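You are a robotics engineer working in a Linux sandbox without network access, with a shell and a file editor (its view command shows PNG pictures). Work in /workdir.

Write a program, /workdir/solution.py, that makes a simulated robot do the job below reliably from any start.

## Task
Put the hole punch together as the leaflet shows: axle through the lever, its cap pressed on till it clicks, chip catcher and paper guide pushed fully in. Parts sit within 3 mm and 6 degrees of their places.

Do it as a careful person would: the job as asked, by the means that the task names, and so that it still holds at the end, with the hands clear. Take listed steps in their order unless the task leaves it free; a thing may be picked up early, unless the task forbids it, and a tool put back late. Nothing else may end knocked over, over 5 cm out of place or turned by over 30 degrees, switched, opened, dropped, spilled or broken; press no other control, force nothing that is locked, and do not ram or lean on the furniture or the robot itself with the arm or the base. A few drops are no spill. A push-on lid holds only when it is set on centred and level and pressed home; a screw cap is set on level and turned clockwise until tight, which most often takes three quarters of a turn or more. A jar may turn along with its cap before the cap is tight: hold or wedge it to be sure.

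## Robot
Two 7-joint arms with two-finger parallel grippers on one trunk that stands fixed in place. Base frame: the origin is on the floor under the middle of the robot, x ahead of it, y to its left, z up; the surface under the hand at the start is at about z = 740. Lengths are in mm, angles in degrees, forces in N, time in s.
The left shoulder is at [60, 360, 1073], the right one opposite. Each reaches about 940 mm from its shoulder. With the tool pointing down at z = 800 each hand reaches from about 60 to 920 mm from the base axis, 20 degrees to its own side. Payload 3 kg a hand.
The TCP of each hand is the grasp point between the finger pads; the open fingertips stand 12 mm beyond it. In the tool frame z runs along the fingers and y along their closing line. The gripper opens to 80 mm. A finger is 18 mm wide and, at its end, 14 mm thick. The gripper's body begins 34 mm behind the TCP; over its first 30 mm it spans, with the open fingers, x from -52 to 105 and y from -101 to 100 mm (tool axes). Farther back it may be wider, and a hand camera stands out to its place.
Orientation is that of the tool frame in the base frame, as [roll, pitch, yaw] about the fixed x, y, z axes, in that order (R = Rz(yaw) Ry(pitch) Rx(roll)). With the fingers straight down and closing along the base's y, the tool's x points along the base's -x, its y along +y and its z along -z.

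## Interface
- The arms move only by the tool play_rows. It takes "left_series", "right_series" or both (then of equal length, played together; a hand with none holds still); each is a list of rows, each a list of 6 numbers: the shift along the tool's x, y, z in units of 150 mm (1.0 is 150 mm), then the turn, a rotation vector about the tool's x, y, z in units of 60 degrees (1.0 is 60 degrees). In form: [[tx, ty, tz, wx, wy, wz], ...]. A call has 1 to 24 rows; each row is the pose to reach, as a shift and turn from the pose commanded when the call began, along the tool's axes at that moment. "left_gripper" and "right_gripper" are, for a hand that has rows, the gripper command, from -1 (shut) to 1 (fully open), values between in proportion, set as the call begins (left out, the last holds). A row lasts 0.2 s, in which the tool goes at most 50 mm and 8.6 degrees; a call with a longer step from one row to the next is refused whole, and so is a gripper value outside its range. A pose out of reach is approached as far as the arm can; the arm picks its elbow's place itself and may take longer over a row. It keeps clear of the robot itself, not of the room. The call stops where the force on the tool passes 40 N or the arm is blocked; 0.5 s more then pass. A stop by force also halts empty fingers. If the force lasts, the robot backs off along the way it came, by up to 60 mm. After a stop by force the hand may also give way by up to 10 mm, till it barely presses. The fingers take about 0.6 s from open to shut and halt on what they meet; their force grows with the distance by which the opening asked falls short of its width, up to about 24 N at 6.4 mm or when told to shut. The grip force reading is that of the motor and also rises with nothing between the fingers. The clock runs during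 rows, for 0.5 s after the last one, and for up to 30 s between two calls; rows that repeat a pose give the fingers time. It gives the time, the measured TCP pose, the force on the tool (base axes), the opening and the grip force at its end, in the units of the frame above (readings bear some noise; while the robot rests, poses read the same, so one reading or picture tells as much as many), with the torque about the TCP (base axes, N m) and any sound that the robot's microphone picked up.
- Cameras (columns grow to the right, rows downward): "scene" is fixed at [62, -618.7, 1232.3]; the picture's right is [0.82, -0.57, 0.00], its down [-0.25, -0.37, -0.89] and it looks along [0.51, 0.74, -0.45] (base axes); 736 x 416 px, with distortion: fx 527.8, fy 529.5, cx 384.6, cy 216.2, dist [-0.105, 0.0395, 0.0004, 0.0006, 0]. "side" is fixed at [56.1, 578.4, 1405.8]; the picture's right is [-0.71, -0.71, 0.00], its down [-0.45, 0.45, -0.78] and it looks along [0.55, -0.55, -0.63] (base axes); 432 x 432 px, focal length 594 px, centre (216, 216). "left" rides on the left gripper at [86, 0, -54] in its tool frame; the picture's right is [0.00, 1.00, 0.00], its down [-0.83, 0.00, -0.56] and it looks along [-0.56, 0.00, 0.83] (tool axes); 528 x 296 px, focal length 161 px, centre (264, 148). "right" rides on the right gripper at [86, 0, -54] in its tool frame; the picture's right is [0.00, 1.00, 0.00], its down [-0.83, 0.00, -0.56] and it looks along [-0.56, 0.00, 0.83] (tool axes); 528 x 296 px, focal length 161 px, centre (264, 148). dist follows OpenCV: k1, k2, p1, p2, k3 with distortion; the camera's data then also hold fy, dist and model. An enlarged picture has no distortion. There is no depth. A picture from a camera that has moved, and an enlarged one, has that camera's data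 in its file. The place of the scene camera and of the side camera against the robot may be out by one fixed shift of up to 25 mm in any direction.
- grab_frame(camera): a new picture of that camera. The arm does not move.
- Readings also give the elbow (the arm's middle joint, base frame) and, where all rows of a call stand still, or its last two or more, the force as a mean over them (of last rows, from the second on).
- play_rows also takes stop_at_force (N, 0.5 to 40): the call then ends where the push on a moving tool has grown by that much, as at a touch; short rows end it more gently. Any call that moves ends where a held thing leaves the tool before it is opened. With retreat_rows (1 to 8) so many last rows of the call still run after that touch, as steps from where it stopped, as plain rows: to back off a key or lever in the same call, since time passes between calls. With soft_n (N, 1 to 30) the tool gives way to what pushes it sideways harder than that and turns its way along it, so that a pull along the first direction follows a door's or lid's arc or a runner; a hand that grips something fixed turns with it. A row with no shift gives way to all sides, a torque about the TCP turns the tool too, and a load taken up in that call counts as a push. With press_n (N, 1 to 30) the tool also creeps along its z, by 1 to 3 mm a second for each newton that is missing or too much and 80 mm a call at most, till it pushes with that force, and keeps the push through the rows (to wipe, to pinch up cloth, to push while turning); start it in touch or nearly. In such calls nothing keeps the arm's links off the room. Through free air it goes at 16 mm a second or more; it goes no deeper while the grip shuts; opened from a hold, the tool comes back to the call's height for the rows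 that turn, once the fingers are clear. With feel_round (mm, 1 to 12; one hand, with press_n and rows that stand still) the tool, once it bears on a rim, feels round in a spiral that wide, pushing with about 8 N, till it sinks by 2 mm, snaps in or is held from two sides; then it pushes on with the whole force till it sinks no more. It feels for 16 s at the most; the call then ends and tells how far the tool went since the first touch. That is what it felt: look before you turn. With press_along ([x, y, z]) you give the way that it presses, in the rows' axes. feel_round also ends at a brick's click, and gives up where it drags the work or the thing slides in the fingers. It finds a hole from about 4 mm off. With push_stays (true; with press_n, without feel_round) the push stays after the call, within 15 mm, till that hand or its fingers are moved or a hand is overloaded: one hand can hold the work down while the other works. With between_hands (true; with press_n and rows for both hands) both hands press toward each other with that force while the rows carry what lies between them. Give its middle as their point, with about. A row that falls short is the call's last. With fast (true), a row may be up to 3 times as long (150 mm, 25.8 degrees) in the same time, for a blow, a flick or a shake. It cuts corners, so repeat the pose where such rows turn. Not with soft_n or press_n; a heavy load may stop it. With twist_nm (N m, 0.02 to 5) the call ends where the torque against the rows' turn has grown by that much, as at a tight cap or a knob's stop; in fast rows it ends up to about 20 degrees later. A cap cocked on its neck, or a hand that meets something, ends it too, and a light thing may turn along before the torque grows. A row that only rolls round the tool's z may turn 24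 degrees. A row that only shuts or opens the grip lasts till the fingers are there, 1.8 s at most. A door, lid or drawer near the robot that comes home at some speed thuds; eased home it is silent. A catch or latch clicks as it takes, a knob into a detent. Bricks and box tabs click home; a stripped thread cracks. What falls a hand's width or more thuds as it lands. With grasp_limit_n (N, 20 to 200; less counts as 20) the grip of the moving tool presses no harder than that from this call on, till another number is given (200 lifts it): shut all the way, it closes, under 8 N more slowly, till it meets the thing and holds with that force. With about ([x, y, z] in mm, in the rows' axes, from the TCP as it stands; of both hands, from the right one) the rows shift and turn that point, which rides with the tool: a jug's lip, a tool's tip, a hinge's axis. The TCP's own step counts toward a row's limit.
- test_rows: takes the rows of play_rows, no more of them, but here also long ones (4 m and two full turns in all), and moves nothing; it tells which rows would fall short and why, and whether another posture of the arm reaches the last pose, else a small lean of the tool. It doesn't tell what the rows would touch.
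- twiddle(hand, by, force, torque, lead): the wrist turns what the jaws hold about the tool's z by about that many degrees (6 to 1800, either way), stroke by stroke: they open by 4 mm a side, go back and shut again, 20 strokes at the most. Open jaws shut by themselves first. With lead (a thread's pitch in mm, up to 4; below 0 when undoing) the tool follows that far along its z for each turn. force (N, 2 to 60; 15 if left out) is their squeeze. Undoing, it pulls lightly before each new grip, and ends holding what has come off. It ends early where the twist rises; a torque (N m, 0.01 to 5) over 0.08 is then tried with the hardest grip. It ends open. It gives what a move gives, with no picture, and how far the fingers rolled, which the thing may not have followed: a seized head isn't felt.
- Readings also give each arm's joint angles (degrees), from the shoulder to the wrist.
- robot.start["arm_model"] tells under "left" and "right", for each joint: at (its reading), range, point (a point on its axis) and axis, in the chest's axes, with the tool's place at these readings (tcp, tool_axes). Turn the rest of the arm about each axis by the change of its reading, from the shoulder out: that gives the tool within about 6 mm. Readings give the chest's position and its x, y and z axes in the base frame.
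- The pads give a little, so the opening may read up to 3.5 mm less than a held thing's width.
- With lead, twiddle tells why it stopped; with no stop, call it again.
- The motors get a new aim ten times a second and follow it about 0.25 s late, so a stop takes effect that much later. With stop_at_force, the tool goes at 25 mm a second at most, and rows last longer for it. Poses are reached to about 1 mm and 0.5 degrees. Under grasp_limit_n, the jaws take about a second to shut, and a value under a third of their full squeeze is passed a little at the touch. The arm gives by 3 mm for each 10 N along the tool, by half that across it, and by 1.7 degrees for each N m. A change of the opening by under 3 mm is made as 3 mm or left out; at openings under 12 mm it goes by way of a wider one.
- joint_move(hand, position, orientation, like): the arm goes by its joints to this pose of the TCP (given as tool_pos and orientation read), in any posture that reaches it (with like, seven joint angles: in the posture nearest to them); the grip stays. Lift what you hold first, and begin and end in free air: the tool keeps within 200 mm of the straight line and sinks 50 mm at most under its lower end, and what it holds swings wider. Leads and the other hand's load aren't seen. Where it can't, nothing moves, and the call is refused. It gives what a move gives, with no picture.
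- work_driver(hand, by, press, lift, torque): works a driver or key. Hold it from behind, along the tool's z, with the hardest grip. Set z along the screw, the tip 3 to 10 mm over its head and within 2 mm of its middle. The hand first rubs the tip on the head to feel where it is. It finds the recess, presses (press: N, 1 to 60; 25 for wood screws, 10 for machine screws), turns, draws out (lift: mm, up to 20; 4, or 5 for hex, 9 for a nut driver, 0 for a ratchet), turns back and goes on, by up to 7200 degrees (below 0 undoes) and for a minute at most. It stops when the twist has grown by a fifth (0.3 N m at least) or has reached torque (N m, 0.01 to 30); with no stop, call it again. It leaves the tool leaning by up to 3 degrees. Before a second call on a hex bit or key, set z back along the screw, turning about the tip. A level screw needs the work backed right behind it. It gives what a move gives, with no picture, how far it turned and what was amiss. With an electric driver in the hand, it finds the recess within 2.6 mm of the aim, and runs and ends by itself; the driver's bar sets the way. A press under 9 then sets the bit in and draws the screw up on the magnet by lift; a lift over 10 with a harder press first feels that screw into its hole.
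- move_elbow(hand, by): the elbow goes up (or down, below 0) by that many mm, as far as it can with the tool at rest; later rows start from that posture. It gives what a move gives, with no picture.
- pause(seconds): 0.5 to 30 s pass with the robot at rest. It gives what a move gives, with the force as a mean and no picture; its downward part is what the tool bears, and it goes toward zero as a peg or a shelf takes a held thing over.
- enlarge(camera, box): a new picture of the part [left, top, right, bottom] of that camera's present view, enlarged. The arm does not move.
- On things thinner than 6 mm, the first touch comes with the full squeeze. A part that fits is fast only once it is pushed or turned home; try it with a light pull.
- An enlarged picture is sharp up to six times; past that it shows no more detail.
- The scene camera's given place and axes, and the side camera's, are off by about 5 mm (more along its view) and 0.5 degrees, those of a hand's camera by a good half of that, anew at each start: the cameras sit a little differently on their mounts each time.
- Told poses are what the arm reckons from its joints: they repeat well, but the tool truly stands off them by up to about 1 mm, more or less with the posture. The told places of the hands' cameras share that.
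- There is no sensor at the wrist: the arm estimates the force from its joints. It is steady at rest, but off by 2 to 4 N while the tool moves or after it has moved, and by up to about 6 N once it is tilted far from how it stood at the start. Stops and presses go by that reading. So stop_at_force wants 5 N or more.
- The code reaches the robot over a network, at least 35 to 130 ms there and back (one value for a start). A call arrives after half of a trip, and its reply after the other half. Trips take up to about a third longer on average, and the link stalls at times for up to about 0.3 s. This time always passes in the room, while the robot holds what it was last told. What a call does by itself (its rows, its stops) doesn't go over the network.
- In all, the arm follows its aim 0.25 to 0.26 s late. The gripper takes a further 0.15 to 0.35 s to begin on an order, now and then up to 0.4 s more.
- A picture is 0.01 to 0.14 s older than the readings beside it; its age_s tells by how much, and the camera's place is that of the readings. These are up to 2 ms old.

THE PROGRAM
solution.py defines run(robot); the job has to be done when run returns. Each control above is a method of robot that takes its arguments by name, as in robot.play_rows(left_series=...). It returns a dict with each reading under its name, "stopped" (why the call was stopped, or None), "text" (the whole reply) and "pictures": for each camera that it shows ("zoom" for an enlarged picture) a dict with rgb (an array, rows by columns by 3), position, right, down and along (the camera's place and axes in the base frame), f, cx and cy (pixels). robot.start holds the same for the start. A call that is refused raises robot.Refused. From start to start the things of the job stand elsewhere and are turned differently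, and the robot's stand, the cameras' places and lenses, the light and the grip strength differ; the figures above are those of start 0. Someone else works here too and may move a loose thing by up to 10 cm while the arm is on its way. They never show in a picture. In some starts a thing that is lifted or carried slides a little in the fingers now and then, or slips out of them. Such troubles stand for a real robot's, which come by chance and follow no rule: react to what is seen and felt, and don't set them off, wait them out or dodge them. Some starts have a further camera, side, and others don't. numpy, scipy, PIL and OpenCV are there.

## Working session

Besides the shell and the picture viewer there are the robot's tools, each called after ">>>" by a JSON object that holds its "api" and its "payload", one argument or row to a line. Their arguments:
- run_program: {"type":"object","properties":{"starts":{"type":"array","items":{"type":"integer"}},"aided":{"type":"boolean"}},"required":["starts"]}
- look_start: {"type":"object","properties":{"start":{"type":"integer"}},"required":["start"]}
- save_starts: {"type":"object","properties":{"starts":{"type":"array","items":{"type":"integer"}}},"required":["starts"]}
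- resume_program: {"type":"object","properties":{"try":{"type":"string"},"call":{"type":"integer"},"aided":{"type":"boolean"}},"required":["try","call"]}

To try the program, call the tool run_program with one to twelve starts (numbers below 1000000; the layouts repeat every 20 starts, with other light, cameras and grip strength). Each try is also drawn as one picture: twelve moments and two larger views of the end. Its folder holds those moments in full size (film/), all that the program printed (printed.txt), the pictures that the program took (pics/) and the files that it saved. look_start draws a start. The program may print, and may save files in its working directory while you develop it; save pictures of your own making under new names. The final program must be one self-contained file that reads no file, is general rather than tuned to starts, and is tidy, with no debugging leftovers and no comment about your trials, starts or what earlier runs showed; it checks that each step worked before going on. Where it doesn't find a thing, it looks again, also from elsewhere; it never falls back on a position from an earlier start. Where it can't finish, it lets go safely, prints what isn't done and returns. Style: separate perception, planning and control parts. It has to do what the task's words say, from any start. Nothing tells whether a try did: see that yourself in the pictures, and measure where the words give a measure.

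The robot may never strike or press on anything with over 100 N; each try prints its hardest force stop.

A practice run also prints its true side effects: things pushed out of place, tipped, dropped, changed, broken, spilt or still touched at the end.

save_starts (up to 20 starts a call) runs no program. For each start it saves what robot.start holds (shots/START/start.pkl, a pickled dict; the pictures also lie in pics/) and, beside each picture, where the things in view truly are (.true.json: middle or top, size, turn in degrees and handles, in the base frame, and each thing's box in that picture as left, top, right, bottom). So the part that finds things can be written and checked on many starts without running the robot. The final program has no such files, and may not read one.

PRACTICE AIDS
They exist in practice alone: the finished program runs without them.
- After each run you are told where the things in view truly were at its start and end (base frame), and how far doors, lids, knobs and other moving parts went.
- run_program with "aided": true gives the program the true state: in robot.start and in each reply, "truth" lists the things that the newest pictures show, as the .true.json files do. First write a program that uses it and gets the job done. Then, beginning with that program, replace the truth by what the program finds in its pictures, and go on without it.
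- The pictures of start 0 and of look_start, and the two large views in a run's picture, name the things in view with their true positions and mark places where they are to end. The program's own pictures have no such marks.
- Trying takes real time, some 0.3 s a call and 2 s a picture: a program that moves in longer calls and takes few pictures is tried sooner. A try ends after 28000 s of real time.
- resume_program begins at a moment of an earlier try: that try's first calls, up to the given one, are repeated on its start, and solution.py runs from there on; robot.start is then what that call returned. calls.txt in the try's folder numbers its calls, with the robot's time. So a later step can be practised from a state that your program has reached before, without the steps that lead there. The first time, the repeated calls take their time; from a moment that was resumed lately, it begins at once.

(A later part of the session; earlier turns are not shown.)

View /tmp/m.png

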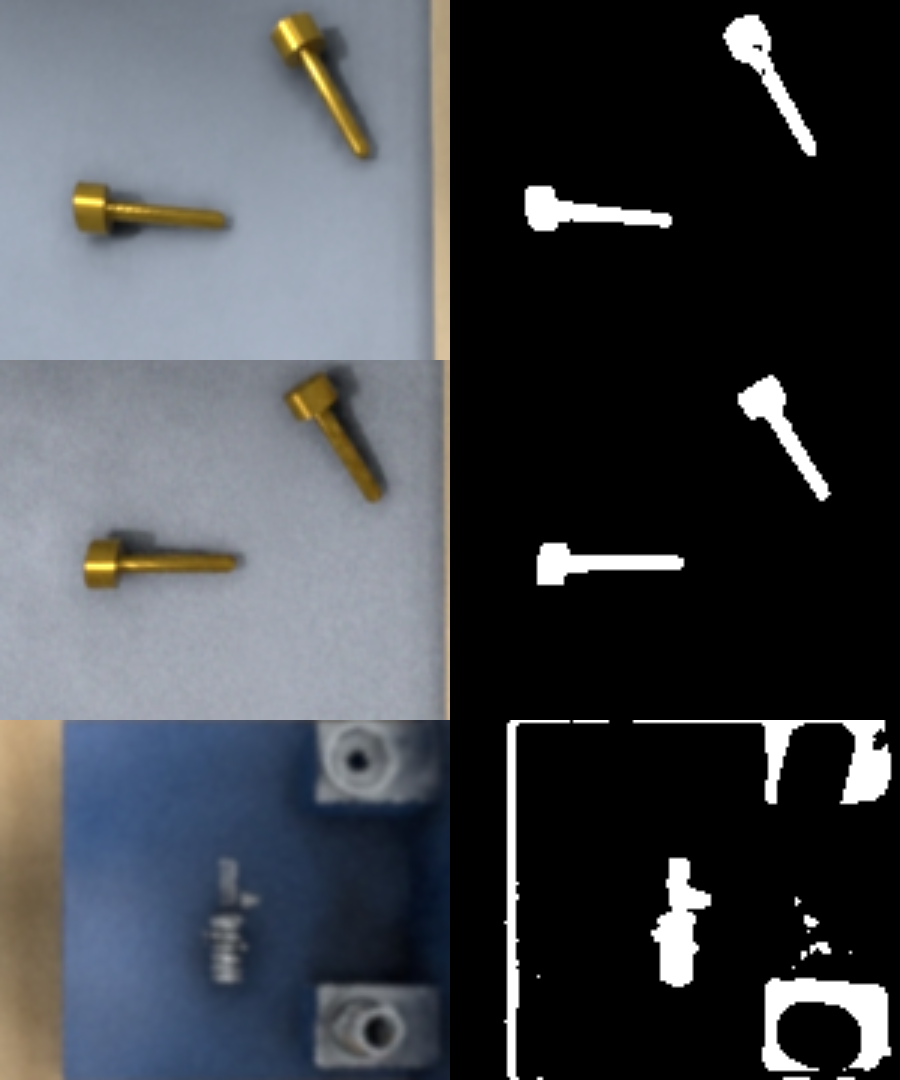

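```bash
cd /workdir/dev; wc -l src/*.py
```

```text
   104 src/00_geometry.py
   150 src/10_shapes.py
   163 src/12_parts.py
   332 src/20_edges.py
    58 src/21_camera.py
    98 src/22_scene.py
   260 src/24_search.py
    81 src/30_kinematics.py
    80 src/32_clearance.py
   181 src/34_grasps.py
    66 src/36_routes.py
   107 src/40_arm.py
   154 src/50_cell.py
   269 src/60_job.py
  2103 total
```

```bash
cd /workdir/dev; cat src/40_arm.py src/50_cell.py
```

```text
# ======================================================================================================================
# Control: one arm
# ======================================================================================================================

class Setback(Exception):
    """Something did not go as planned."""


class Arm:
    """An arm with its gripper and camera; `load` is the body that it holds, `way_out` the pose by which it leaves."""

    def __init__(self, robot, hand):
        self.robot, self.hand = robot, hand
        self.side = 1 if hand == "left" else -1
        self.kinematics = Kinematics(robot.start, hand)
        self.home = hand_pose((430, self.side * 440, 1100), -self.side * 25, -15)
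        self.parked = self.kinematics.postures(self.home[None])[0][0]
        self.mount, self.station = MOUNT, object()
        self.load = self.way_out = self.other = None
        self.read(robot.start)

    def read(self, reply):
        rotation = Rotation.from_euler("xyz", reply[self.hand + "_orientation"], degrees=True).as_matrix()
        self.tool = pose(reply[self.hand + "_tool_pos"], rotation)
        self.angles = np.array(reply[self.hand + "_joint angles"], float)
        self.opening = reply[self.hand + "_gripper_width"]
        self.force = np.array(reply[self.hand + "_force"], float)

    def call(self, control, **arguments):
        """Runs one of the robot's controls; returns why it was stopped, if it was."""
        try:
            self.reply = control(**arguments)
        except self.robot.Refused as refusal:
            raise Setback(f"a move was refused: {refusal}") from refusal
        for arm in (self, self.other):
            arm.read(self.reply)
        return self.reply["stopped"]

    def play(self, poses, **options):
        for first in range(0, len(poses), 24):
            rows = [(as_six(inverse(self.tool) @ p) / np.repeat([150, 60], 3)).tolist() for p in poses[first:first + 24]]
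            stopped = self.call(self.robot.play_rows, **{self.hand + "_series": rows}, **options)
            if stopped:
                return stopped
        return None

    def line(self, target, step=30.0, **options):
        return self.play(between(self.tool, target, step, step / 4) + [target], **options)

    def shift(self, offset, step=30.0, **options):
        return self.line(shifted(self.tool, offset), step, **options)

    def reach(self, target, step=10.0, **options):
        """Moves straight to a pose nearby and takes up what is left of the way."""
        stopped = self.line(target, step, **options)
        for _ in range(2):
            distance, angle = gap(self.tool, target)
            if not stopped and distance + 2 * angle > 0.6:
                stopped = self.line(target, step, **options)
        return stopped

    def withdraw(self):
        """Backs out of a tight place, if it is in one."""
        way_out, self.way_out = self.way_out, None
        if way_out is not None:
            self.line(way_out, 8)

    def jaws(self, opening):
        self.play([self.tool] * 3, **{self.hand + "_gripper": float(np.clip(opening / 40 - 1, -1, 1))})

    def solids(self):
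        """The hand's shapes and poses, with its load."""
        opening = round(self.opening)
        return [(fingers_shape(opening), self.tool), (SHAPES["palm"], self.tool)] + (
            [(self.load.shape, self.tool @ self.load.pose)] if self.load else [])

    def enlargement(self, centre, zoom):
        half = np.round(WIDE_SIZE / zoom / 2)
        centre = np.round(np.clip(centre, half, WIDE_SIZE - half))
        box = [int(v) for v in np.r_[centre - half, centre + half]]
        return self.robot.enlarge(camera=self.hand, box=box)["pictures"]["zoom"]

    def framing(self, points):
        """The middle and the zoom of the largest enlargement that shows these points."""
        local = apply(inverse(self.tool @ self.mount), points)
        pixels = np.clip(WIDE_SIZE / 2 + WIDE_FOCAL * local[:, :2] / np.maximum(local[:, 2:], 20), 0, WIDE_SIZE)
        zoom = np.min(WIDE_SIZE / (np.ptp(pixels, axis=0) + 4))
        return (pixels.min(axis=0) + pixels.max(axis=0)) / 2, np.clip(zoom, 1.2, 6)

    def view(self, picture, blockers=()):
        tools = {arm.hand: arm.tool for arm in (self, self.other)}
        blockers = list(blockers) + self.solids() + self.other.solids() + [(SHAPES["camera"], self.other.tool)]
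        return View(picture, self.tool @ self.mount, tools, self.station, blockers)

    def wide_view(self):
        return self.view(self.robot.grab_frame(camera=self.hand)["pictures"][self.hand])

    def calibrate(self):
        """Finds the camera's true pose on the tool from pictures of the fingers."""
        shots = []
        for opening, zoom in ((14, 4.0), (80, 2.3)):
            self.jaws(opening)
            self.play([self.tool] * 3)
            shots.append((View(self.enlargement((264, 218), zoom), np.eye(4)), self.opening))
        self.mount = fit_mount(shots)


# ======================================================================================================================
# Control: both arms at the table
# ======================================================================================================================

def cube(centres, half):
    """The corners of a box round each of the points."""
    return (np.reshape(centres, (-1, 1, 3)) + half * np.array(list(itertools.product((-1, 1), repeat=3)))).reshape(-1, 3)


class Cell:
    """The two arms and what is known of the table; moves among the things and looks at them."""

    def __init__(self, robot):
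        self.arms = left, right = Arm(robot, "left"), Arm(robot, "right")
        left.other, right.other = right, left
        self.scene = Scene()

    def travel(self, arm, target, terrain=None, tolerance=3):
        """Takes a hand to a pose, over whatever is in the way."""
        terrain = terrain or Terrain(self.scene)
        arm.withdraw()
        poses, posture = plan_route(arm, terrain, target)
        if poses is None:
            self.park(arm, terrain)
            poses, posture = plan_route(arm, terrain, target)
        if poses is None:
            raise Setback("there is no clear way")
        self.follow(arm, poses)
        if max(gap(arm.tool, target)) > tolerance:
            above = shifted(target, max(1020 - target[2, 3], 0) * Z)
            arm.shift(max(1020 - arm.tool[2, 3], 0) * Z)
            angles = Rotation.from_matrix(above[:3, :3]).as_euler("xyz", degrees=True)
            arm.call(arm.robot.joint_move, hand=arm.hand, position=above[:3, 3].tolist(), orientation=angles.tolist(),
                     like=posture.tolist())
            self.follow(arm, between(arm.tool, target, 30))
        if max(gap(arm.tool, target)) > tolerance:
            raise Setback("the arm does not get there")

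    @staticmethod
    def follow(arm, poses):
        arm.station = object()
        stopped = arm.play(poses + poses[-1:] * 2)
        if stopped:
            raise Setback(f"a move was stopped: {stopped}")

    def park(self, arm, terrain=None):
        arm.withdraw()
        if gap(arm.tool, arm.home)[0] > 10:
            poses, _ = plan_route(arm, terrain or Terrain(self.scene), arm.home)
            if poses is None:
                above = shifted(arm.tool, max(1000 - arm.tool[2, 3], 0) * Z)
                poses = between(arm.tool, above, 30) + between(above, arm.home)
            self.follow(arm, poses)

    def nearer_arm(self, point):
        """The arm on the point's side, with the other one out of its way."""
        arm = self.arms[0 if point[1] > 0.6 * self.scene.board[1, 3] else 1]
        self.park(arm.other)
        return arm

    def picture(self, arm, points):
        return arm.view(arm.enlargement(*arm.framing(points)), self.scene.solids())

    def face(self, arm, focus, subjects, taken=(), distance=190):
        """Brings a camera to where it sees the subjects well, at the distance or farther off."""
        terrain, other = Terrain(self.scene), arm.other
        _, joints, _ = other.kinematics.forward(other.angles[None])
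        forearm = Shape()
        forearm.round(joints[0, 3], joints[0, 4], 65, edges=False)
        blockers = self.scene.solids() + other.solids() + [(SHAPES["camera"], other.tool), (forearm.finish(), np.eye(4))]
        eyes = [view.camera[:3, 3] for view in taken]
        tool = plan_view(arm, terrain, focus, subjects, blockers, eyes, distance + np.array([0, 55, 120]))
        if tool is None:
            raise Setback("there is no place to look from")
        self.travel(arm, tool, terrain, 40)

    def two_views(self, arm, focus, subjects, zone, distance):
        views = []
        for _ in range(2):
            self.face(arm, focus, subjects, views, distance)
            views.append(self.picture(arm, zone))
        return views

    def get_bearings(self):
        """Calibrates the cameras and finds the frame roughly."""
        for arm in self.arms:
            arm.shift(max(1100 - arm.tool[2, 3], 0) * Z)
            self.follow(arm, between(arm.tool, hand_pose((560, arm.side * 260, 1130), 0, -21)))
            arm.calibrate()
        for x in (560, 400, 700):
            for arm in self.arms:
                self.follow(arm, between(arm.tool, hand_pose((x, arm.side * 260, 1130), 0, -21)))
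            spot = blue_spot([arm.wide_view() for arm in self.arms], TABLE_HEIGHT + BOARD_THICKNESS)
            if spot is not None:
                return spot
        raise Setback("the frame is not to be seen")

    def survey(self):
        """Finds the frame and all loose parts from above, and the first time also what stands about them."""
        scene, first = self.scene, self.scene.board is None
        centre = self.get_bearings() - 50 * X if first else scene.board[:3, 3] - 20 * X
        for arm in sorted(self.arms, key=lambda arm: arm.side * (arm.tool[1, 3] - centre[1])):
            target = hand_pose(centre + (0, arm.side * 170, 380), 0, -21)
            if first:
                self.follow(arm, between(arm.tool, target))
            else:
                self.travel(arm, target, tolerance=20)
            arm.jaws(80)
        wides = [arm.wide_view() for arm in self.arms]
        views = [arm.view(stitch([arm.enlargement((u, v), 4) for v in (37, 100, 163) for u in (204, 324)])) for arm in self.arms]
        spot = blue_spot(wides, centre[2])
        frame = None if spot is None else find_frame(views, spot, [thing for thing in scene.things if thing.seat])
        if frame is None:
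            raise Setback("the frame is not to be seen")
        if first:
            scene.board = find_board(views, frame)
            scene.leaflet, scene.clutter = find_leaflet(scene, wides), find_clutter(scene, wides)
        scene.move_frame(frame)
        find_parts(scene, views)

    def search_at(self, spot, kind):
        """Looks for a kind of part round a spot, from close by."""
        arm = self.nearer_arm(spot)
        try:
            self.face(arm, spot, [(SHAPES["patch"], pose(spot), np.inf)], distance=250)
        except Setback:
            return
        view = self.picture(arm, cube(spot, (100, 100, 5)))
        add_parts(self.scene, kind, [top_view(self.scene, view, spot - 150, spot + 150, spot[2] + 6)], 0.3)

    def inspect(self, thing):
        """Looks at a loose part from two sides; tells whether it is there, and corrects its pose."""
        zone = cube(apply(thing.pose, thing.shape.corners), 10)
        subjects = [(thing.shape, thing.pose, np.inf)]
        views = self.two_views(self.nearer_arm(thing.middle), thing.middle, subjects, zone, 155 + thing.shape.extent)
        found = recognise(self.scene, thing, views)
        thing.pose, thing.share = self.scene.snap(thing.kind, found.pose), found.share
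        return found.share > 0.3

    def locate(self, kind):
        """A loose part of this kind, seen from close by; looks farther afield until there is one."""
        scene = self.scene
        looks = [self.survey] + [functools.partial(self.search_at, spot, kind) for spot in hiding_places(scene)]
        for look in looks + [scene.mistakes.clear]:
            while scene.loose(kind):
                thing = scene.loose(kind)[0]
                if self.inspect(thing):
                    return thing
                scene.things.remove(thing)
                scene.mistakes.append(thing)
            look()
        raise Setback(f"no {kind} is to be found")
```

```bash
cd /workdir/dev; cat src/60_job.py
```

```text
# ======================================================================================================================
# The job
# ======================================================================================================================

STEPS = ("spring", "pin", "lever", "axle", "cap", "catcher", "guide")
IN_HAND = (2, 0.3, 2, 1, 5, 1)
ON_BOARD = (3, 3, 1.2, 0.15, 0.15, 1)
PUSH = 26.0
SETBACKS = 14


class Assembly(Cell):
    """Picks the parts up and fits them. `frame` is the frame as the last close pictures showed it."""

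    def __init__(self, robot):
        super().__init__(robot)
        self.frame = self.carried = None

    # ---- Taking and leaving

    def pick(self, thing, plan):
        arm, scene = plan.arm, self.scene
        self.park(arm.other)
        target = plan.origin @ plan.grasp
        up = unit(Z - target[:3, 1] * target[2, 1])
        arm.jaws(plan.width + SLACK + 1)
        self.travel(arm, shifted(target, 35 * up))
        view = self.picture(arm, cube(apply(thing.pose, thing.shape.corners), 6))
        body = Body(thing.shape, plan.origin, (1.5, 1.5, 0.05, 0.2, 0.2, 2))
        body.search([view], (5, 5, 0, 0, 0, 0), np.ones(6), 1, 0.2)
        if body.share(refine([view], [body], (1.5, 1, 0.7), view.station)) < 0.15:
            raise Setback(f"the {thing.kind} is no longer there")
        thing.pose = body.pose
        target = body.pose @ plan.grasp
        arm.line(shifted(target, 20 * up))
        if arm.reach(target, 5, stop_at_force=8) and gap(arm.tool, target)[0] > 2.5:
            raise Setback(f"the fingers met something at the {thing.kind}")
        grip = inverse(shifted(target, (arm.tool - target)[:3, 3])) @ body.pose
        grip[1, 3] = inverse(plan.grasp)[1, 3]
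        arm.jaws(0)
        if not plan.width - 4.5 < arm.opening < plan.width + 2:
            arm.jaws(plan.width + SLACK)
            raise Setback(f"the {thing.kind} is not gripped")
        scene.things.remove(thing)
        scene.mistakes.clear()
        arm.load, self.carried = Body(thing.shape, grip, IN_HAND, arm.hand), (thing, plan)
        if arm.shift(30 * Z, 8):
            raise Setback(f"the {thing.kind} did not come up")

    def let_go(self):
        thing, plan = self.carried
        arm = plan.arm
        thing.pose = arm.tool @ arm.load.pose
        self.scene.things.append(thing)
        self.carried = arm.load = arm.way_out = None
        arm.jaws(plan.width + SLACK - 2)
        arm.shift(40 * Z, 10)

    def put_down(self, target):
        arm = self.carried[1].arm
        self.travel(arm, shifted(target, 20 * Z))
        arm.line(shifted(target, 0.3 * Z), 3, stop_at_force=6)
        self.let_go()

    # ---- Fitting

    def track_frame(self, views, trusted):
        """Fits the frame to close pictures, and returns them with their cameras corrected."""
        self.frame = Body(SHAPES["frame"], self.scene.frame, ON_BOARD)
        self.frame.search(views, (14, 14, 0, 0, 0, 4.5), np.full(6, 1.5), 1.5)
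        views = refine(views, [self.frame], (3, 2, 1.2), trusted)
        if self.frame.share(views) < 0.22:
            raise Setback("the frame is not where it was")
        before = [place for _, place in self.scene.solids()]
        self.scene.move_frame(self.frame.pose)
        for view in views:
            view.blockers = [item for item in view.blockers if not any(item[1] is old for old in before)] + self.scene.solids()
        return views

    def measure(self, arm, views):
        """Fits the frame and the part in the hand to pictures of both."""
        views = self.track_frame(views, arm.station)
        load, expected = arm.load, arm.load.pose
        swing = 80 / max(np.linalg.norm(apply(expected, load.shape.corners), axis=1).max(), 20)
        for slip, least in ((1, 0.22), (2.5, 0.14)):
            load.pose = expected
            load.search(views, slip * np.array([6, 0, 6, 0, 12, 0]), (1.2, 1, 1.2, 1, swing, 1), 1.2, 0.05 / load.shape.trust ** 0.6)
            if load.share(refine(views, [self.frame, load], (2, 1.5, 1, 0.7, 0.5), arm.station)) > least:
                return
        load.pose = expected
        raise Setback("the part is not in the hand as it should be")

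    def tool_at(self, distance, like=None):
        """The tool pose that holds the carried part at a distance from home."""
        thing, plan = self.carried
        goal = self.frame.pose @ plan.seat.before(distance)
        return tool_for(thing.kind, plan.arm.load.pose, goal, plan.arm.tool if like is None else like)

    def line_up(self):
        """Takes the carried part into the mouth of its seat, stage by stage, with both cameras on it."""
        thing, plan = self.carried
        arm, helper, seat = plan.arm, plan.arm.other, plan.seat
        self.frame = Body(SHAPES["frame"], self.scene.frame, ON_BOARD)
        focus = apply(self.frame.pose, seat.mouth(helper.side))

        def pictures(camera):
            held = apply(arm.tool @ arm.load.pose, thing.shape.corners)
            long = thing.kind not in SMALL
            zones = [np.vstack([held, cube(focus, 50 if long else 32)])] + [cube(focus, 25)] * (long and camera is helper)
            return [self.picture(camera, zone) for zone in zones]

        self.travel(arm, self.tool_at(seat.stages[0], plan.goal @ plan.grasp))
        views = pictures(arm)
        for _ in range(2):
            subjects = [(self.frame.shape, self.frame.pose, 35), (thing.shape, arm.tool @ arm.load.pose, 65)]
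            self.face(helper, focus, subjects, views)
            views += pictures(helper)
        self.measure(arm, views)
        last = self.tool_at(plan.short)
        if gap(arm.load.pose, inverse(plan.grasp))[1] > 8 and np.isinf(Terrain(self.scene).hand_costs(last, plan.width + 6)[0]):
            raise Setback(f"the {thing.kind} has slid in the fingers")
        for stage, nearer in zip(seat.stages, seat.stages[1:]):
            arm.reach(self.tool_at(stage))
            arm.way_out = self.tool_at(seat.stages[0])
            if arm.reach(self.tool_at(nearer), 4, stop_at_force=8):
                raise Setback(f"the {thing.kind} does not go in")
            self.measure(arm, pictures(arm) + pictures(helper))
        arm.reach(self.tool_at(seat.stages[-1]))

    def insert(self):
        """Takes the carried part to its seat and lets it go there."""
        thing, plan = self.carried
        arm, seat = plan.arm, plan.seat
        self.line_up()
        if seat.brace:
            self.brace(arm.other, seat)
            if plan.short:
                arm.line(self.tool_at(plan.short), 5, stop_at_force=15)
            else:
                self.push(arm, self.tool_at(0), seat)
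        else:
            arm.line(self.tool_at(0.5), 2.5, stop_at_force=7)
        self.let_go()
        thing.seat, thing.short = seat, plan.short
        self.scene.move_frame(self.frame.pose)

    def touch(self, arm, point, direction, opening, short, without=()):
        """Brings the fingertips to a distance from where they would bear on an upright face, and returns that pose."""
        target = plan_touch(arm, Terrain(self.scene, without), point, direction, opening, arm.other.angles)
        if target is None:
            raise Setback("there is no room for the fingers")
        arm.withdraw()
        arm.jaws(opening)
        self.travel(arm, shifted(target, -(short + 10) * direction))
        arm.way_out = arm.tool
        arm.reach(shifted(target, -short * direction), 3, stop_at_force=8)
        return target

    def brace(self, arm, seat):
        point, opening = seat.brace
        self.touch(arm, apply(self.frame.pose, point), -self.frame.pose[:3, :3] @ seat.way, opening, 0.5)

    def push(self, arm, home, seat):
        """Pushes toward the tool pose at which a part is home, and on until it is firmly held."""
        way = self.frame.pose[:3, :3] @ seat.way
        if not arm.line(shifted(home, -6 * way), 5, stop_at_force=PUSH - 6):
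            arm.line(shifted(home, 16 * way), 1, stop_at_force=PUSH)

    def press_home(self, thing):
        """Pushes a part that sticks out of the frame with the fingertips, while the other hand holds against it."""
        seat = thing.seat
        arm = next(arm for arm in self.arms if arm.hand in seat.hands)
        end = apply(self.frame.pose @ seat.pose, GRIPS[thing.kind][0][0][:3, 3] * (0, 1, 1) + thing.shape.corners[:, 0].max() * X)
        self.park(arm)
        self.brace(arm.other, seat)
        self.push(arm, self.touch(arm, end, self.frame.pose[:3, :3] @ seat.way, 0, thing.short + 3, [thing]), seat)
        thing.short = 0.0
        for hand in (arm, arm.other):
            hand.withdraw()

    def examine(self, thing):
        """Looks whether a fitted part is on its seat and how far from home; if it is not, it counts as loose."""
        scene, seat = self.scene, thing.seat
        end = apply(thing.pose, GRIPS[thing.kind][0][0][:3, 3])
        arm = self.nearer_arm(end)
        mouth = apply(scene.frame, seat.mouth(arm.side))
        subjects = [(thing.shape, thing.pose, 50), (SHAPES["frame"], scene.frame, 50)]
        views = self.two_views(arm, (mouth + end) / 2, subjects, np.vstack([cube(mouth, 40), cube(end, 25)]), 190)
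        views = self.track_frame(views, views[0].station)
        body = Body(thing.shape, self.frame.pose @ seat.pose, (1, 1, 1, 1.5, 1.5, 1.5))
        depths = np.arange(-6, max(seat.stages[-1], thing.short + 10), 1.0)
        body.choose(views, np.array([self.frame.pose @ seat.before(depth) for depth in depths]), 1.2,
                    np.exp(-0.2 * np.minimum(np.abs(depths - thing.short) / 5, 1)))
        thing.share = body.share(refine(views, [body], (2, 1.5, 1, 0.7), views[0].station))
        offset = apply(inverse(self.frame.pose) @ body.pose, thing.shape.middle) - apply(seat.pose, thing.shape.middle)
        thing.short, thing.pose = -offset @ seat.way, body.pose
        aside = np.linalg.norm(offset + thing.short * seat.way)
        if thing.share < 0.22 or aside > 3 or (abs(thing.short) > 2.8 and not seat.brace):
            thing.seat = None
            raise Setback(f"the {thing.kind} is not on its seat")

    def secure(self, thing):
        """Checks a fitted part, and presses it home if it is to be pushed and is not."""
        for _ in range(3):
            self.examine(thing)
            if thing.short < 1.8 or not thing.seat.brace:
                return
            self.press_home(thing)
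        raise Setback(f"the {thing.kind} does not go home")

    def fit(self, kind):
        """Takes a part one leg of its way: to its seat, or to a place where it can be gripped better."""
        thing = self.locate(kind)
        seats = [seat for seat in SEATS[kind] if not any(other.seat is seat for other in self.scene.things)]
        plan = plan_transfer(self.scene, self.arms, thing, seats)
        if plan is None:
            raise Setback(f"the {kind} cannot be gripped")
        self.pick(thing, plan)
        if plan.seat:
            self.insert()
            self.secure(thing)
        else:
            self.put_down(plan.goal @ plan.grasp)

    # ---- The whole job

    def clear_hands(self):
        """Puts down what is carried and takes both hands away."""
        if self.carried:
            thing, plan = self.carried
            if plan.arm.opening < plan.width - 5:
                self.carried = plan.arm.load = None
            plan.arm.withdraw()
            self.park(plan.arm.other)
            if self.carried:
                self.put_down(plan_rest(self.scene, plan.arm, thing.kind, plan.origin))
        for arm in sorted(self.arms, key=lambda arm: -arm.tool[2, 3]):
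            self.park(arm)

    def missing(self):
        return [kind for kind in STEPS for _ in range(KIT[kind] - len(self.scene.fitted(kind)))]

    def work(self):
        """Takes stock, checks the parts that nothing holds in yet, and fits the rest."""
        if self.scene.board is not None:
            self.clear_hands()
        self.survey()
        fitted = [thing for thing in self.scene.things if thing.seat]
        for thing in fitted[-2:]:
            self.secure(thing)
        for _ in range(3 * len(self.missing())):
            if self.missing():
                self.fit(self.missing()[0])
        self.clear_hands()


def run(robot):
    assembly = Assembly(robot)
    for _ in range(SETBACKS):
        try:
            assembly.work()
        except Setback as setback:
            print(f"Setback: {setback}.")
        else:
            if not assembly.missing():
                return
    print("Not done:", ", ".join(assembly.missing()))
```

```bash
cd /workdir/dev; cat src/00_geometry.py src/10_shapes.py src/12_parts.py
```

```text
"""Assembles a two-hole punch with two arms.

The file has five parts: geometry, shapes, perception, planning and control, followed by the job's steps.
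Lengths are in mm and angles in degrees; a pose is a 4 x 4 matrix.
"""
import copy
import functools
import itertools

import cv2
import numpy as np
from scipy.spatial.transform import Rotation

# ======================================================================================================================
# Geometry
# ======================================================================================================================

X, Y, Z = np.eye(3)


def unit(v):
    v = np.asarray(v, float)
    return v / np.maximum(np.linalg.norm(v, axis=-1, keepdims=True), 1e-12)


def pose(position=(0, 0, 0), rotation=None):
    result = np.eye(4)
    result[:3, 3] = position
    if rotation is not None:
        result[:3, :3] = rotation
    return result


def turn(axis, degrees):
    """The pose that turns about an axis through the origin."""
    return pose(rotation=Rotation.from_rotvec(unit(axis) * degrees, degrees=True).as_matrix())


def nudge(six):
    """The pose given by a shift and a rotation vector."""
    return pose(six[:3], Rotation.from_rotvec(np.array(six[3:], float), degrees=True).as_matrix())


def rotation_vector(rotation):
    return Rotation.from_matrix(rotation).as_rotvec(degrees=True)


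def as_six(transform):
    return np.r_[transform[:3, 3], rotation_vector(transform[:3, :3])]


def inverse(transform):
    rotation = transform[:3, :3].T
    return pose(-rotation @ transform[:3, 3], rotation)


def apply(transform, points):
    return np.asarray(points, float) @ transform[:3, :3].T + transform[:3, 3]


def shifted(transform, shift):
    """The pose moved along the base's axes."""
    return pose(shift) @ transform


def gap(a, b):
    """Distance and angle between two poses."""
    six = as_six(inverse(a) @ b)
    return np.linalg.norm(six[:3]), np.linalg.norm(six[3:])


def angle_between(a, b):
    return np.degrees(np.arccos(np.clip(unit(a) @ unit(b), -1, 1)))


def across(axis):
    """Two unit vectors that make a right-handed frame with the axis."""
    first = unit(np.cross(Z if abs(unit(axis)[2]) < 0.9 else Y, axis))
    return first, np.cross(unit(axis), first)


def along(position, axis):
    """A pose whose z is the given axis."""
    return pose(position, np.column_stack([*across(axis), unit(axis)]))


def hand_pose(position, yaw=0.0, tilt=0.0):
    """A tool pose: straight down, tilted away from the camera's side, then turned about the vertical."""
    return pose(position) @ turn(Z, yaw) @ turn(Y, 180 - tilt)


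def lean_and_yaw(tool):
    """Splits a tool's rotation into a lean from straight down (a rotation vector) and a turn about the vertical."""
    lean = unit(np.cross(-Z, tool[:3, 2])) * angle_between(-Z, tool[:3, 2])
    forward = -nudge(np.r_[0, 0, 0, -lean])[:3, :3] @ tool[:3, 0]
    return lean, np.degrees(np.arctan2(forward[1], forward[0]))


def between(start, end, step=40.0, degrees=7.5):
    """Poses along the straight way from start (left out) to end."""
    six = as_six(inverse(start) @ end)
    count = max(1, int(np.ceil(max(np.linalg.norm(six[:3]) / step, np.linalg.norm(six[3:]) / degrees))))
    return [start @ nudge(six * i / count) for i in range(1, count + 1)]


# ======================================================================================================================
# Shapes
# ======================================================================================================================

class Shape:
    """A union of convex solids, with points sampled on its edges (for vision) and on its skin (for clearance)."""

    FACETS = 12

    def __init__(self, spacing=2.5, shiny=False, detail=4.0, trust=1.0):
        """The real thing's edges are like the shape's down to `detail` pixels a mm, and count in fits with `trust`."""
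        self.spacing, self.shiny, self.detail, self.trust = spacing, shiny, detail, trust
        self.solids, self.rings, self.samples, self.creases, self.stripes = [], [], [], [], []

    def count(self, length, spacing=None):
        return max(2, int(length / (spacing or self.spacing) + 0.637))

    def line(self, a, b, radii=(0, 0)):
        """A straight edge; with radii, one side of the outline of a round body about that line."""
        a, b = np.array(a, float), np.array(b, float)
        n = self.count(np.linalg.norm(b - a))
        t = (np.arange(n)[:, None] + 0.5) / n
        self.samples.append(np.hstack([a + t * (b - a), np.tile(unit(b - a), (n, 1)),
                                       radii[0] + t * (radii[1] - radii[0])]))

    def outline(self, corners):
        for a, b in zip(corners, np.roll(corners, 1, axis=0)):
            self.line(a, b)

    def circle(self, centre, axis, radius):
        u, v = across(axis)
        n = max(16, self.count(2 * np.pi * radius))
        t = np.arange(n)[:, None] * 2 * np.pi / n
        self.samples.append(np.hstack([centre + radius * (np.cos(t) * u + np.sin(t) * v),
                                       np.cos(t) * v - np.sin(t) * u, np.zeros((n, 1))]))

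    def stripe(self, centre, axis, radius):
        """A circle that stands for a texture of edges, whose exact places are not known."""
        self.circle(centre, axis, radius)
        self.stripes.append(self.samples.pop())

    def loft(self, near, far, edges=True):
        """The convex solid between two polygons with equally many corners."""
        near, far = np.array(near, float), np.array(far, float)
        near_next, far_next = np.roll(near, 1, axis=0), np.roll(far, 1, axis=0)
        normals = np.vstack([np.cross(far_next - near, far - near_next),
                             np.cross(near[1] - near[0], near[2] - near[1]), np.cross(far[1] - far[0], far[2] - far[1])])
        anchors = np.vstack([near, near[0], far[0]])
        middle = (near.mean(axis=0) + far.mean(axis=0)) / 2
        normals = unit(normals) * np.sign(np.sum(normals * (anchors - middle), axis=1))[:, None]
        planes = np.column_stack([normals, -np.sum(normals * anchors, axis=1)])
        self.solids.append(planes[np.arange(self.FACETS + 2) % len(planes)])
        self.rings.append((near, far))
        if edges:
            first = len(self.samples)
            self.outline(near)
            self.outline(far)
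            for a, b in zip(near, far):
                self.line(a, b)
            self.creases += self.samples[first:]
            del self.samples[first:]

    def box(self, x, y, z, edges=True):
        rings = [[(x[0], y[0], h), (x[1], y[0], h), (x[1], y[1], h), (x[0], y[1], h)] for h in z]
        self.loft(*rings, edges)

    def round(self, a, b, radius, end_radius=None, rims=(True, True), edges=True):
        """A cylinder or cone from a to b."""
        a, b = np.array(a, float), np.array(b, float)
        radii = np.array([radius, end_radius or radius])
        u, v = across(b - a)
        t = np.arange(self.FACETS)[:, None] * 2 * np.pi / self.FACETS
        ring = np.cos(t) * u + np.sin(t) * v
        self.loft(a + radii[0] * ring, b + radii[1] * ring, edges=False)
        if edges:
            self.line(a, b, radii)
            self.line(a, b, -radii)
            for centre, r, wanted in zip((a, b), radii, rims):
                if wanted:
                    self.circle(centre, b - a, r)

    def finish(self):
        """Packs the shape into arrays; edges where two solids join flush are left out."""
        self.planes = np.array(self.solids).reshape(-1, self.FACETS + 2, 4)
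        samples = [np.zeros((0, 7))] + self.samples
        if self.creases:
            creases = np.vstack(self.creases)
            u = unit(np.cross(creases[:, 3:6], (0.31, 0.17, 0.93)))
            v = np.cross(creases[:, 3:6], u)
            turns = np.arange(24) * np.pi / 12
            inside = sum(self.distance(creases[:, :3] + 0.4 * (np.cos(t) * u + np.sin(t) * v)) < 1e-3 for t in turns)
            samples.append(creases[(inside != 12) & (inside < 24)])
        self.sharp = sum(map(len, samples))
        samples = np.vstack(samples + self.stripes)
        self.points, self.tangents, self.radii = samples[:, :3], samples[:, 3:6], samples[:, 6]
        if self.rings:
            self.corners = np.vstack([np.vstack(ring) for ring in self.rings])
            self.middle = (self.corners.min(axis=0) + self.corners.max(axis=0)) / 2
            self.extent = np.linalg.norm(self.corners - self.middle, axis=1).max()
        return self

    def distance(self, points):
        """A lower bound of each point's distance from the shape, below zero inside it."""
        return (self.planes[..., :3] @ points.T + self.planes[..., 3:]).max(axis=1).min(axis=0)

    def heights(self, points, inset):
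        """The height of the upright solids that each point lies over by more than the inset."""
        tops = np.array([max(near[:, 2].max(), far[:, 2].max()) for near, far in self.rings])
        walls = np.abs(self.planes[..., 2:3]) < 0.1
        over = np.where(walls, self.planes[..., :2] @ points[:, :2].T + self.planes[..., 3:], -np.inf).max(axis=1) < -inset
        return np.where(over, tops[:, None], -np.inf).max(axis=0)

    def hides(self, points, eye):
        """Whether the shape lies between each point and the eye."""
        if not len(self.planes):
            return np.zeros(len(points), bool)
        start = self.planes[..., :3] @ points.T + self.planes[..., 3:] + 0.25
        rate = self.planes[..., :3] @ (eye - points).T
        crossing = -start / np.where(np.abs(rate) < 1e-9, 1e-9, rate)
        enter = np.where(rate <= -1e-9, crossing, 0).max(axis=1)
        leave = np.where(rate > -1e-9, crossing, 1).min(axis=1)
        return (np.maximum(enter, 0) < np.minimum(leave, 1)).any(axis=0)

    def edge_points(self, eye, chosen=slice(None)):
        """The edge samples as they appear from the eye: those on round bodies move out to the outline."""
        points, tangents, radii = self.points[chosen], self.tangents[chosen], self.radii[chosen, None]
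        offset = eye - points
        offset -= tangents * np.sum(offset * tangents, axis=1, keepdims=True)
        cosine = np.minimum(np.abs(radii) / np.maximum(np.linalg.norm(offset, axis=1, keepdims=True), 1e-6), 1)
        toward = unit(offset)
        return points + np.abs(radii) * cosine * toward + radii * np.sqrt(1 - cosine ** 2) * np.cross(tangents, toward)

    @functools.cache
    def skin(self, spacing=4.0):
        """Points spread over the surface, without the ends of round bodies."""
        patches = []
        for near, far in self.rings:
            patches += [(near[i - 1], near[i], far[i - 1], far[i]) for i in range(len(near))]
            if len(near) == 4:
                patches += [ring[[0, 1, 3, 2]] for ring in (near, far)]
        points = []
        for a, b, c, d in patches:
            s = np.linspace(0, 1, self.count(max(np.linalg.norm(b - a), np.linalg.norm(d - c)), spacing) + 1)
            t = np.linspace(0, 1, self.count(max(np.linalg.norm(c - a), np.linalg.norm(d - b)), spacing) + 1)
            s, t = (m.reshape(-1, 1) for m in np.meshgrid(s, t))
            points.append((1 - t) * (a + s * (b - a)) + t * (c + s * (d - c)))
        points = np.vstack([self.corners] + points)
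        return points[np.unique(np.round(points / (0.7 * spacing)), axis=0, return_index=True)[1]]


# The frame's origin is under its middle, with x toward its back. A loose part's x runs from its leading tip to the end
# by which it is held, and its z is up.

def section(x, half_width, bottom, top, lean=0.0):
    return [(x + lean, -half_width, bottom), (x + lean, half_width, bottom), (x, half_width, top), (x, -half_width, top)]


def frame_shape():
    shape = Shape(3.0)
    shape.box((-75, 75), (-61, 61), (0, 21.1))
    shape.box((40, 75), (-55, 55), (21.1, 67))
    shape.box((40, 43.2), (-55, 55), (67, 70.8))
    shape.box((71, 75), (-55, 55), (67, 73.6))
    for side in (-1, 1):
        shape.box((40, 75), (side * 55, side * 61), (21.1, 94))
        shape.box((2.9, 40), (side * 28.1, side * 52.1), (25, 44.6))
        shape.circle((57, side * 55, 79.1), Y, 4.6)
        shape.circle((57, side * 61, 79.1), Y, 4.6)
        shape.circle((15, side * 40, 44.6), Z, 3.1)
        shape.circle((15, side * 40, 48), Z, 9)
        shape.circle((15, side * 40, 48), Z, 11.25)
    shape.outline([(-0.7, -61, 4), (30.7, -61, 4), (30.7, -61, 15.8), (-0.7, -61, 15.8)])
    shape.outline([(-50.3, 61, 4), (-36.5, 61, 4), (-36.5, 61, 15.7), (-50.3, 61, 15.7)])
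    return shape.finish()


def headed_rod_shape(radius, length, head_radius, head_length, spacing):
    shape = Shape(spacing, shiny=True)
    shape.round((0, 0, 0), (2.7, 0, 0), 1.3, radius, rims=(True, False))
    shape.round((2.7, 0, 0), (length - head_length, 0, 0), radius, rims=(False, True))
    shape.round((length - head_length, 0, 0), (length, 0, 0), head_radius)
    return shape.finish()


def spring_shape():
    shape = Shape(1.2, detail=2.2, trust=0.05)
    shape.round((1, 0, 0), (18.5, 0, 0), 6.85)
    for x, end in ((1, 0), (18.5, 19.5)):
        shape.round((x, 0, 0), (end, 0, 0), 6.7, 5.8, edges=False)
        shape.circle((end, 0, 0), X, 4.8)
    for x in np.linspace(3, 16.5, 7):
        shape.stripe((x, 0, 0), X, 6.85)
    return shape.finish()


def cap_shape():
    shape = Shape(1.2)
    shape.round((0, 0, 0), (16.8, 0, 0), 8.9, rims=(True, False))
    shape.round((16.8, 0, 0), (17.8, 0, 0), 8.9, 7.8, rims=(False, True))
    shape.circle((0, 0, 0), X, 4.6)
    return shape.finish()


def lever_shape():
    shape = Shape(3.0)
    shape.box((-12.9, 12.9), (-53.9, 53.9), (-12, 11.6))
    shape.box((12.9, 52.1), (-53.9, 53.9), (-3.8, 11.6))
    shape.loft(section(52.1, 17, 0, 10), section(100.8, 17, 13.3, 22.2, 2.5))
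    shape.loft(section(100.8, 18.3, 14.5, 22.4, 2.5), section(137, 18.3, 24, 31.8, 2.5))
    for side in (-1, 1):
        shape.circle((0, side * 53.9, 0), Y, 4.5)
    return shape.finish()


def catcher_shape():
    shape = Shape(2.5)
    shape.loft(section(0, 12.5, 2, 9), section(4, 15.3, 0, 11))
    shape.box((4, 5.5), (-15.3, 15.3), (0, 11))
    shape.box((5.5, 112.2), (-13.3, 13.3), (0, 2))
    shape.box((112.2, 115.2), (-15.3, 15.3), (0, 11))
    for side in (-1, 1):
        shape.box((5.5, 112.2), (side * 13.3, side * 15.3), (0, 11))
    shape.box((115.2, 131), (-15, 15), (-0.5, 25.7))
    return shape.finish()


def guide_shape():
    shape = Shape(2.5)
    shape.loft(section(0, 4.2, 2, 9), section(4.7, 6.55, 0, 10.8))
    shape.box((4.7, 131), (-6.55, 6.55), (0, 10.8))
    shape.box((131, 143.8), (-10.7, 10.7), (-0.5, 27.6))
    return shape.finish()


def board_shape():
    """The kit's board with its pegs, bushings and rests."""
    shape = Shape(6.0)
    shape.box((-130, 130), (-290, 290), (-BOARD_THICKNESS, 0))
    for x, y in BUSHINGS:
        shape.round((x, y, 0), (x, y, 20), 9, edges=False)
    for y in (28.5, 76):
        shape.round((-100, y, 0), (-100, y, 7.5), 3, edges=False)
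    shape.box((34, 101), (176.5, 186.5), (0, 7.5), edges=False)
    for y in (-129, -209):
        shape.box((96, 113), (y - 7, y + 7), (0, 14.3), edges=False)
    shape.box((-33.5, -6.5), (-261.3, -247.6), (0, 5), edges=False)
    for x in (-33.5, -10.5):
        shape.box((x, x + 4), (-261.3, -247.6), (5, 8), edges=False)
    return shape.finish()


def leaflet_shape():
    """The leaning card, with its origin at the middle of its foot."""
    shape = Shape(12.0)
    shape.loft(section(0, 211, 0, 262, 0) + np.outer((0, 0, 151, 151), X), section(190, 211, 0, 262), edges=False)
    shape.outline(shape.rings[0][0] + 4 * Z)
    return shape.finish()


def patch_shape():
    """A piece of the ground, for planning views of it."""
    shape = Shape(8.0)
    for radius in (12, 28):
        shape.circle((0, 0, 3), Z, radius)
    return shape.finish()


@functools.cache
def fingers_shape(opening):
    shape = Shape()
    for side in (-1, 1):
        shape.box((-9, 9), side * (opening / 2 + np.array([0, 14])), (-7, 12), edges=False)
        shape.box((-11, 11), side * (opening / 2 + np.array([5, 27])), (-34, -7), edges=False)
    return shape.finish()


def palm_shape():
    """The gripper's body and the wrist, in the tool's frame."""
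    shape = Shape()
    shape.box((-20, 20), (-102, 102), (-60, -34), edges=False)
    shape.box((-20, 28), (-102, 102), (-110, -60), edges=False)
    shape.box((-52, -20), (-18, 18), (-86, -47), edges=False)
    shape.round((0, 0, -110), (0, 0, -265), 46, 60, edges=False)
    return shape.finish()


def camera_shape():
    shape = Shape()
    shape.box((76, 110), (-12, 12), (-82, -48), edges=False)
    shape.box((28, 90), (-8, 8), (-100, -74), edges=False)
    return shape.finish()


BOARD_THICKNESS = 8.0
BUSHINGS = ((-100, -19.3), (-100, -66.5))

SHAPES = {
    "board": board_shape(),
    "leaflet": leaflet_shape(),
    "patch": patch_shape(),
    "palm": palm_shape(),
    "camera": camera_shape(),
    "frame": frame_shape(),
    "spring": spring_shape(),
    "pin": headed_rod_shape(2.95, 48, 7.85, 9.8, 1.5),
    "lever": lever_shape(),
    "axle": headed_rod_shape(4.0, 147.3, 8.95, 14.3, 2.0),
    "cap": cap_shape(),
    "catcher": catcher_shape(),
    "guide": guide_shape(),
}
```

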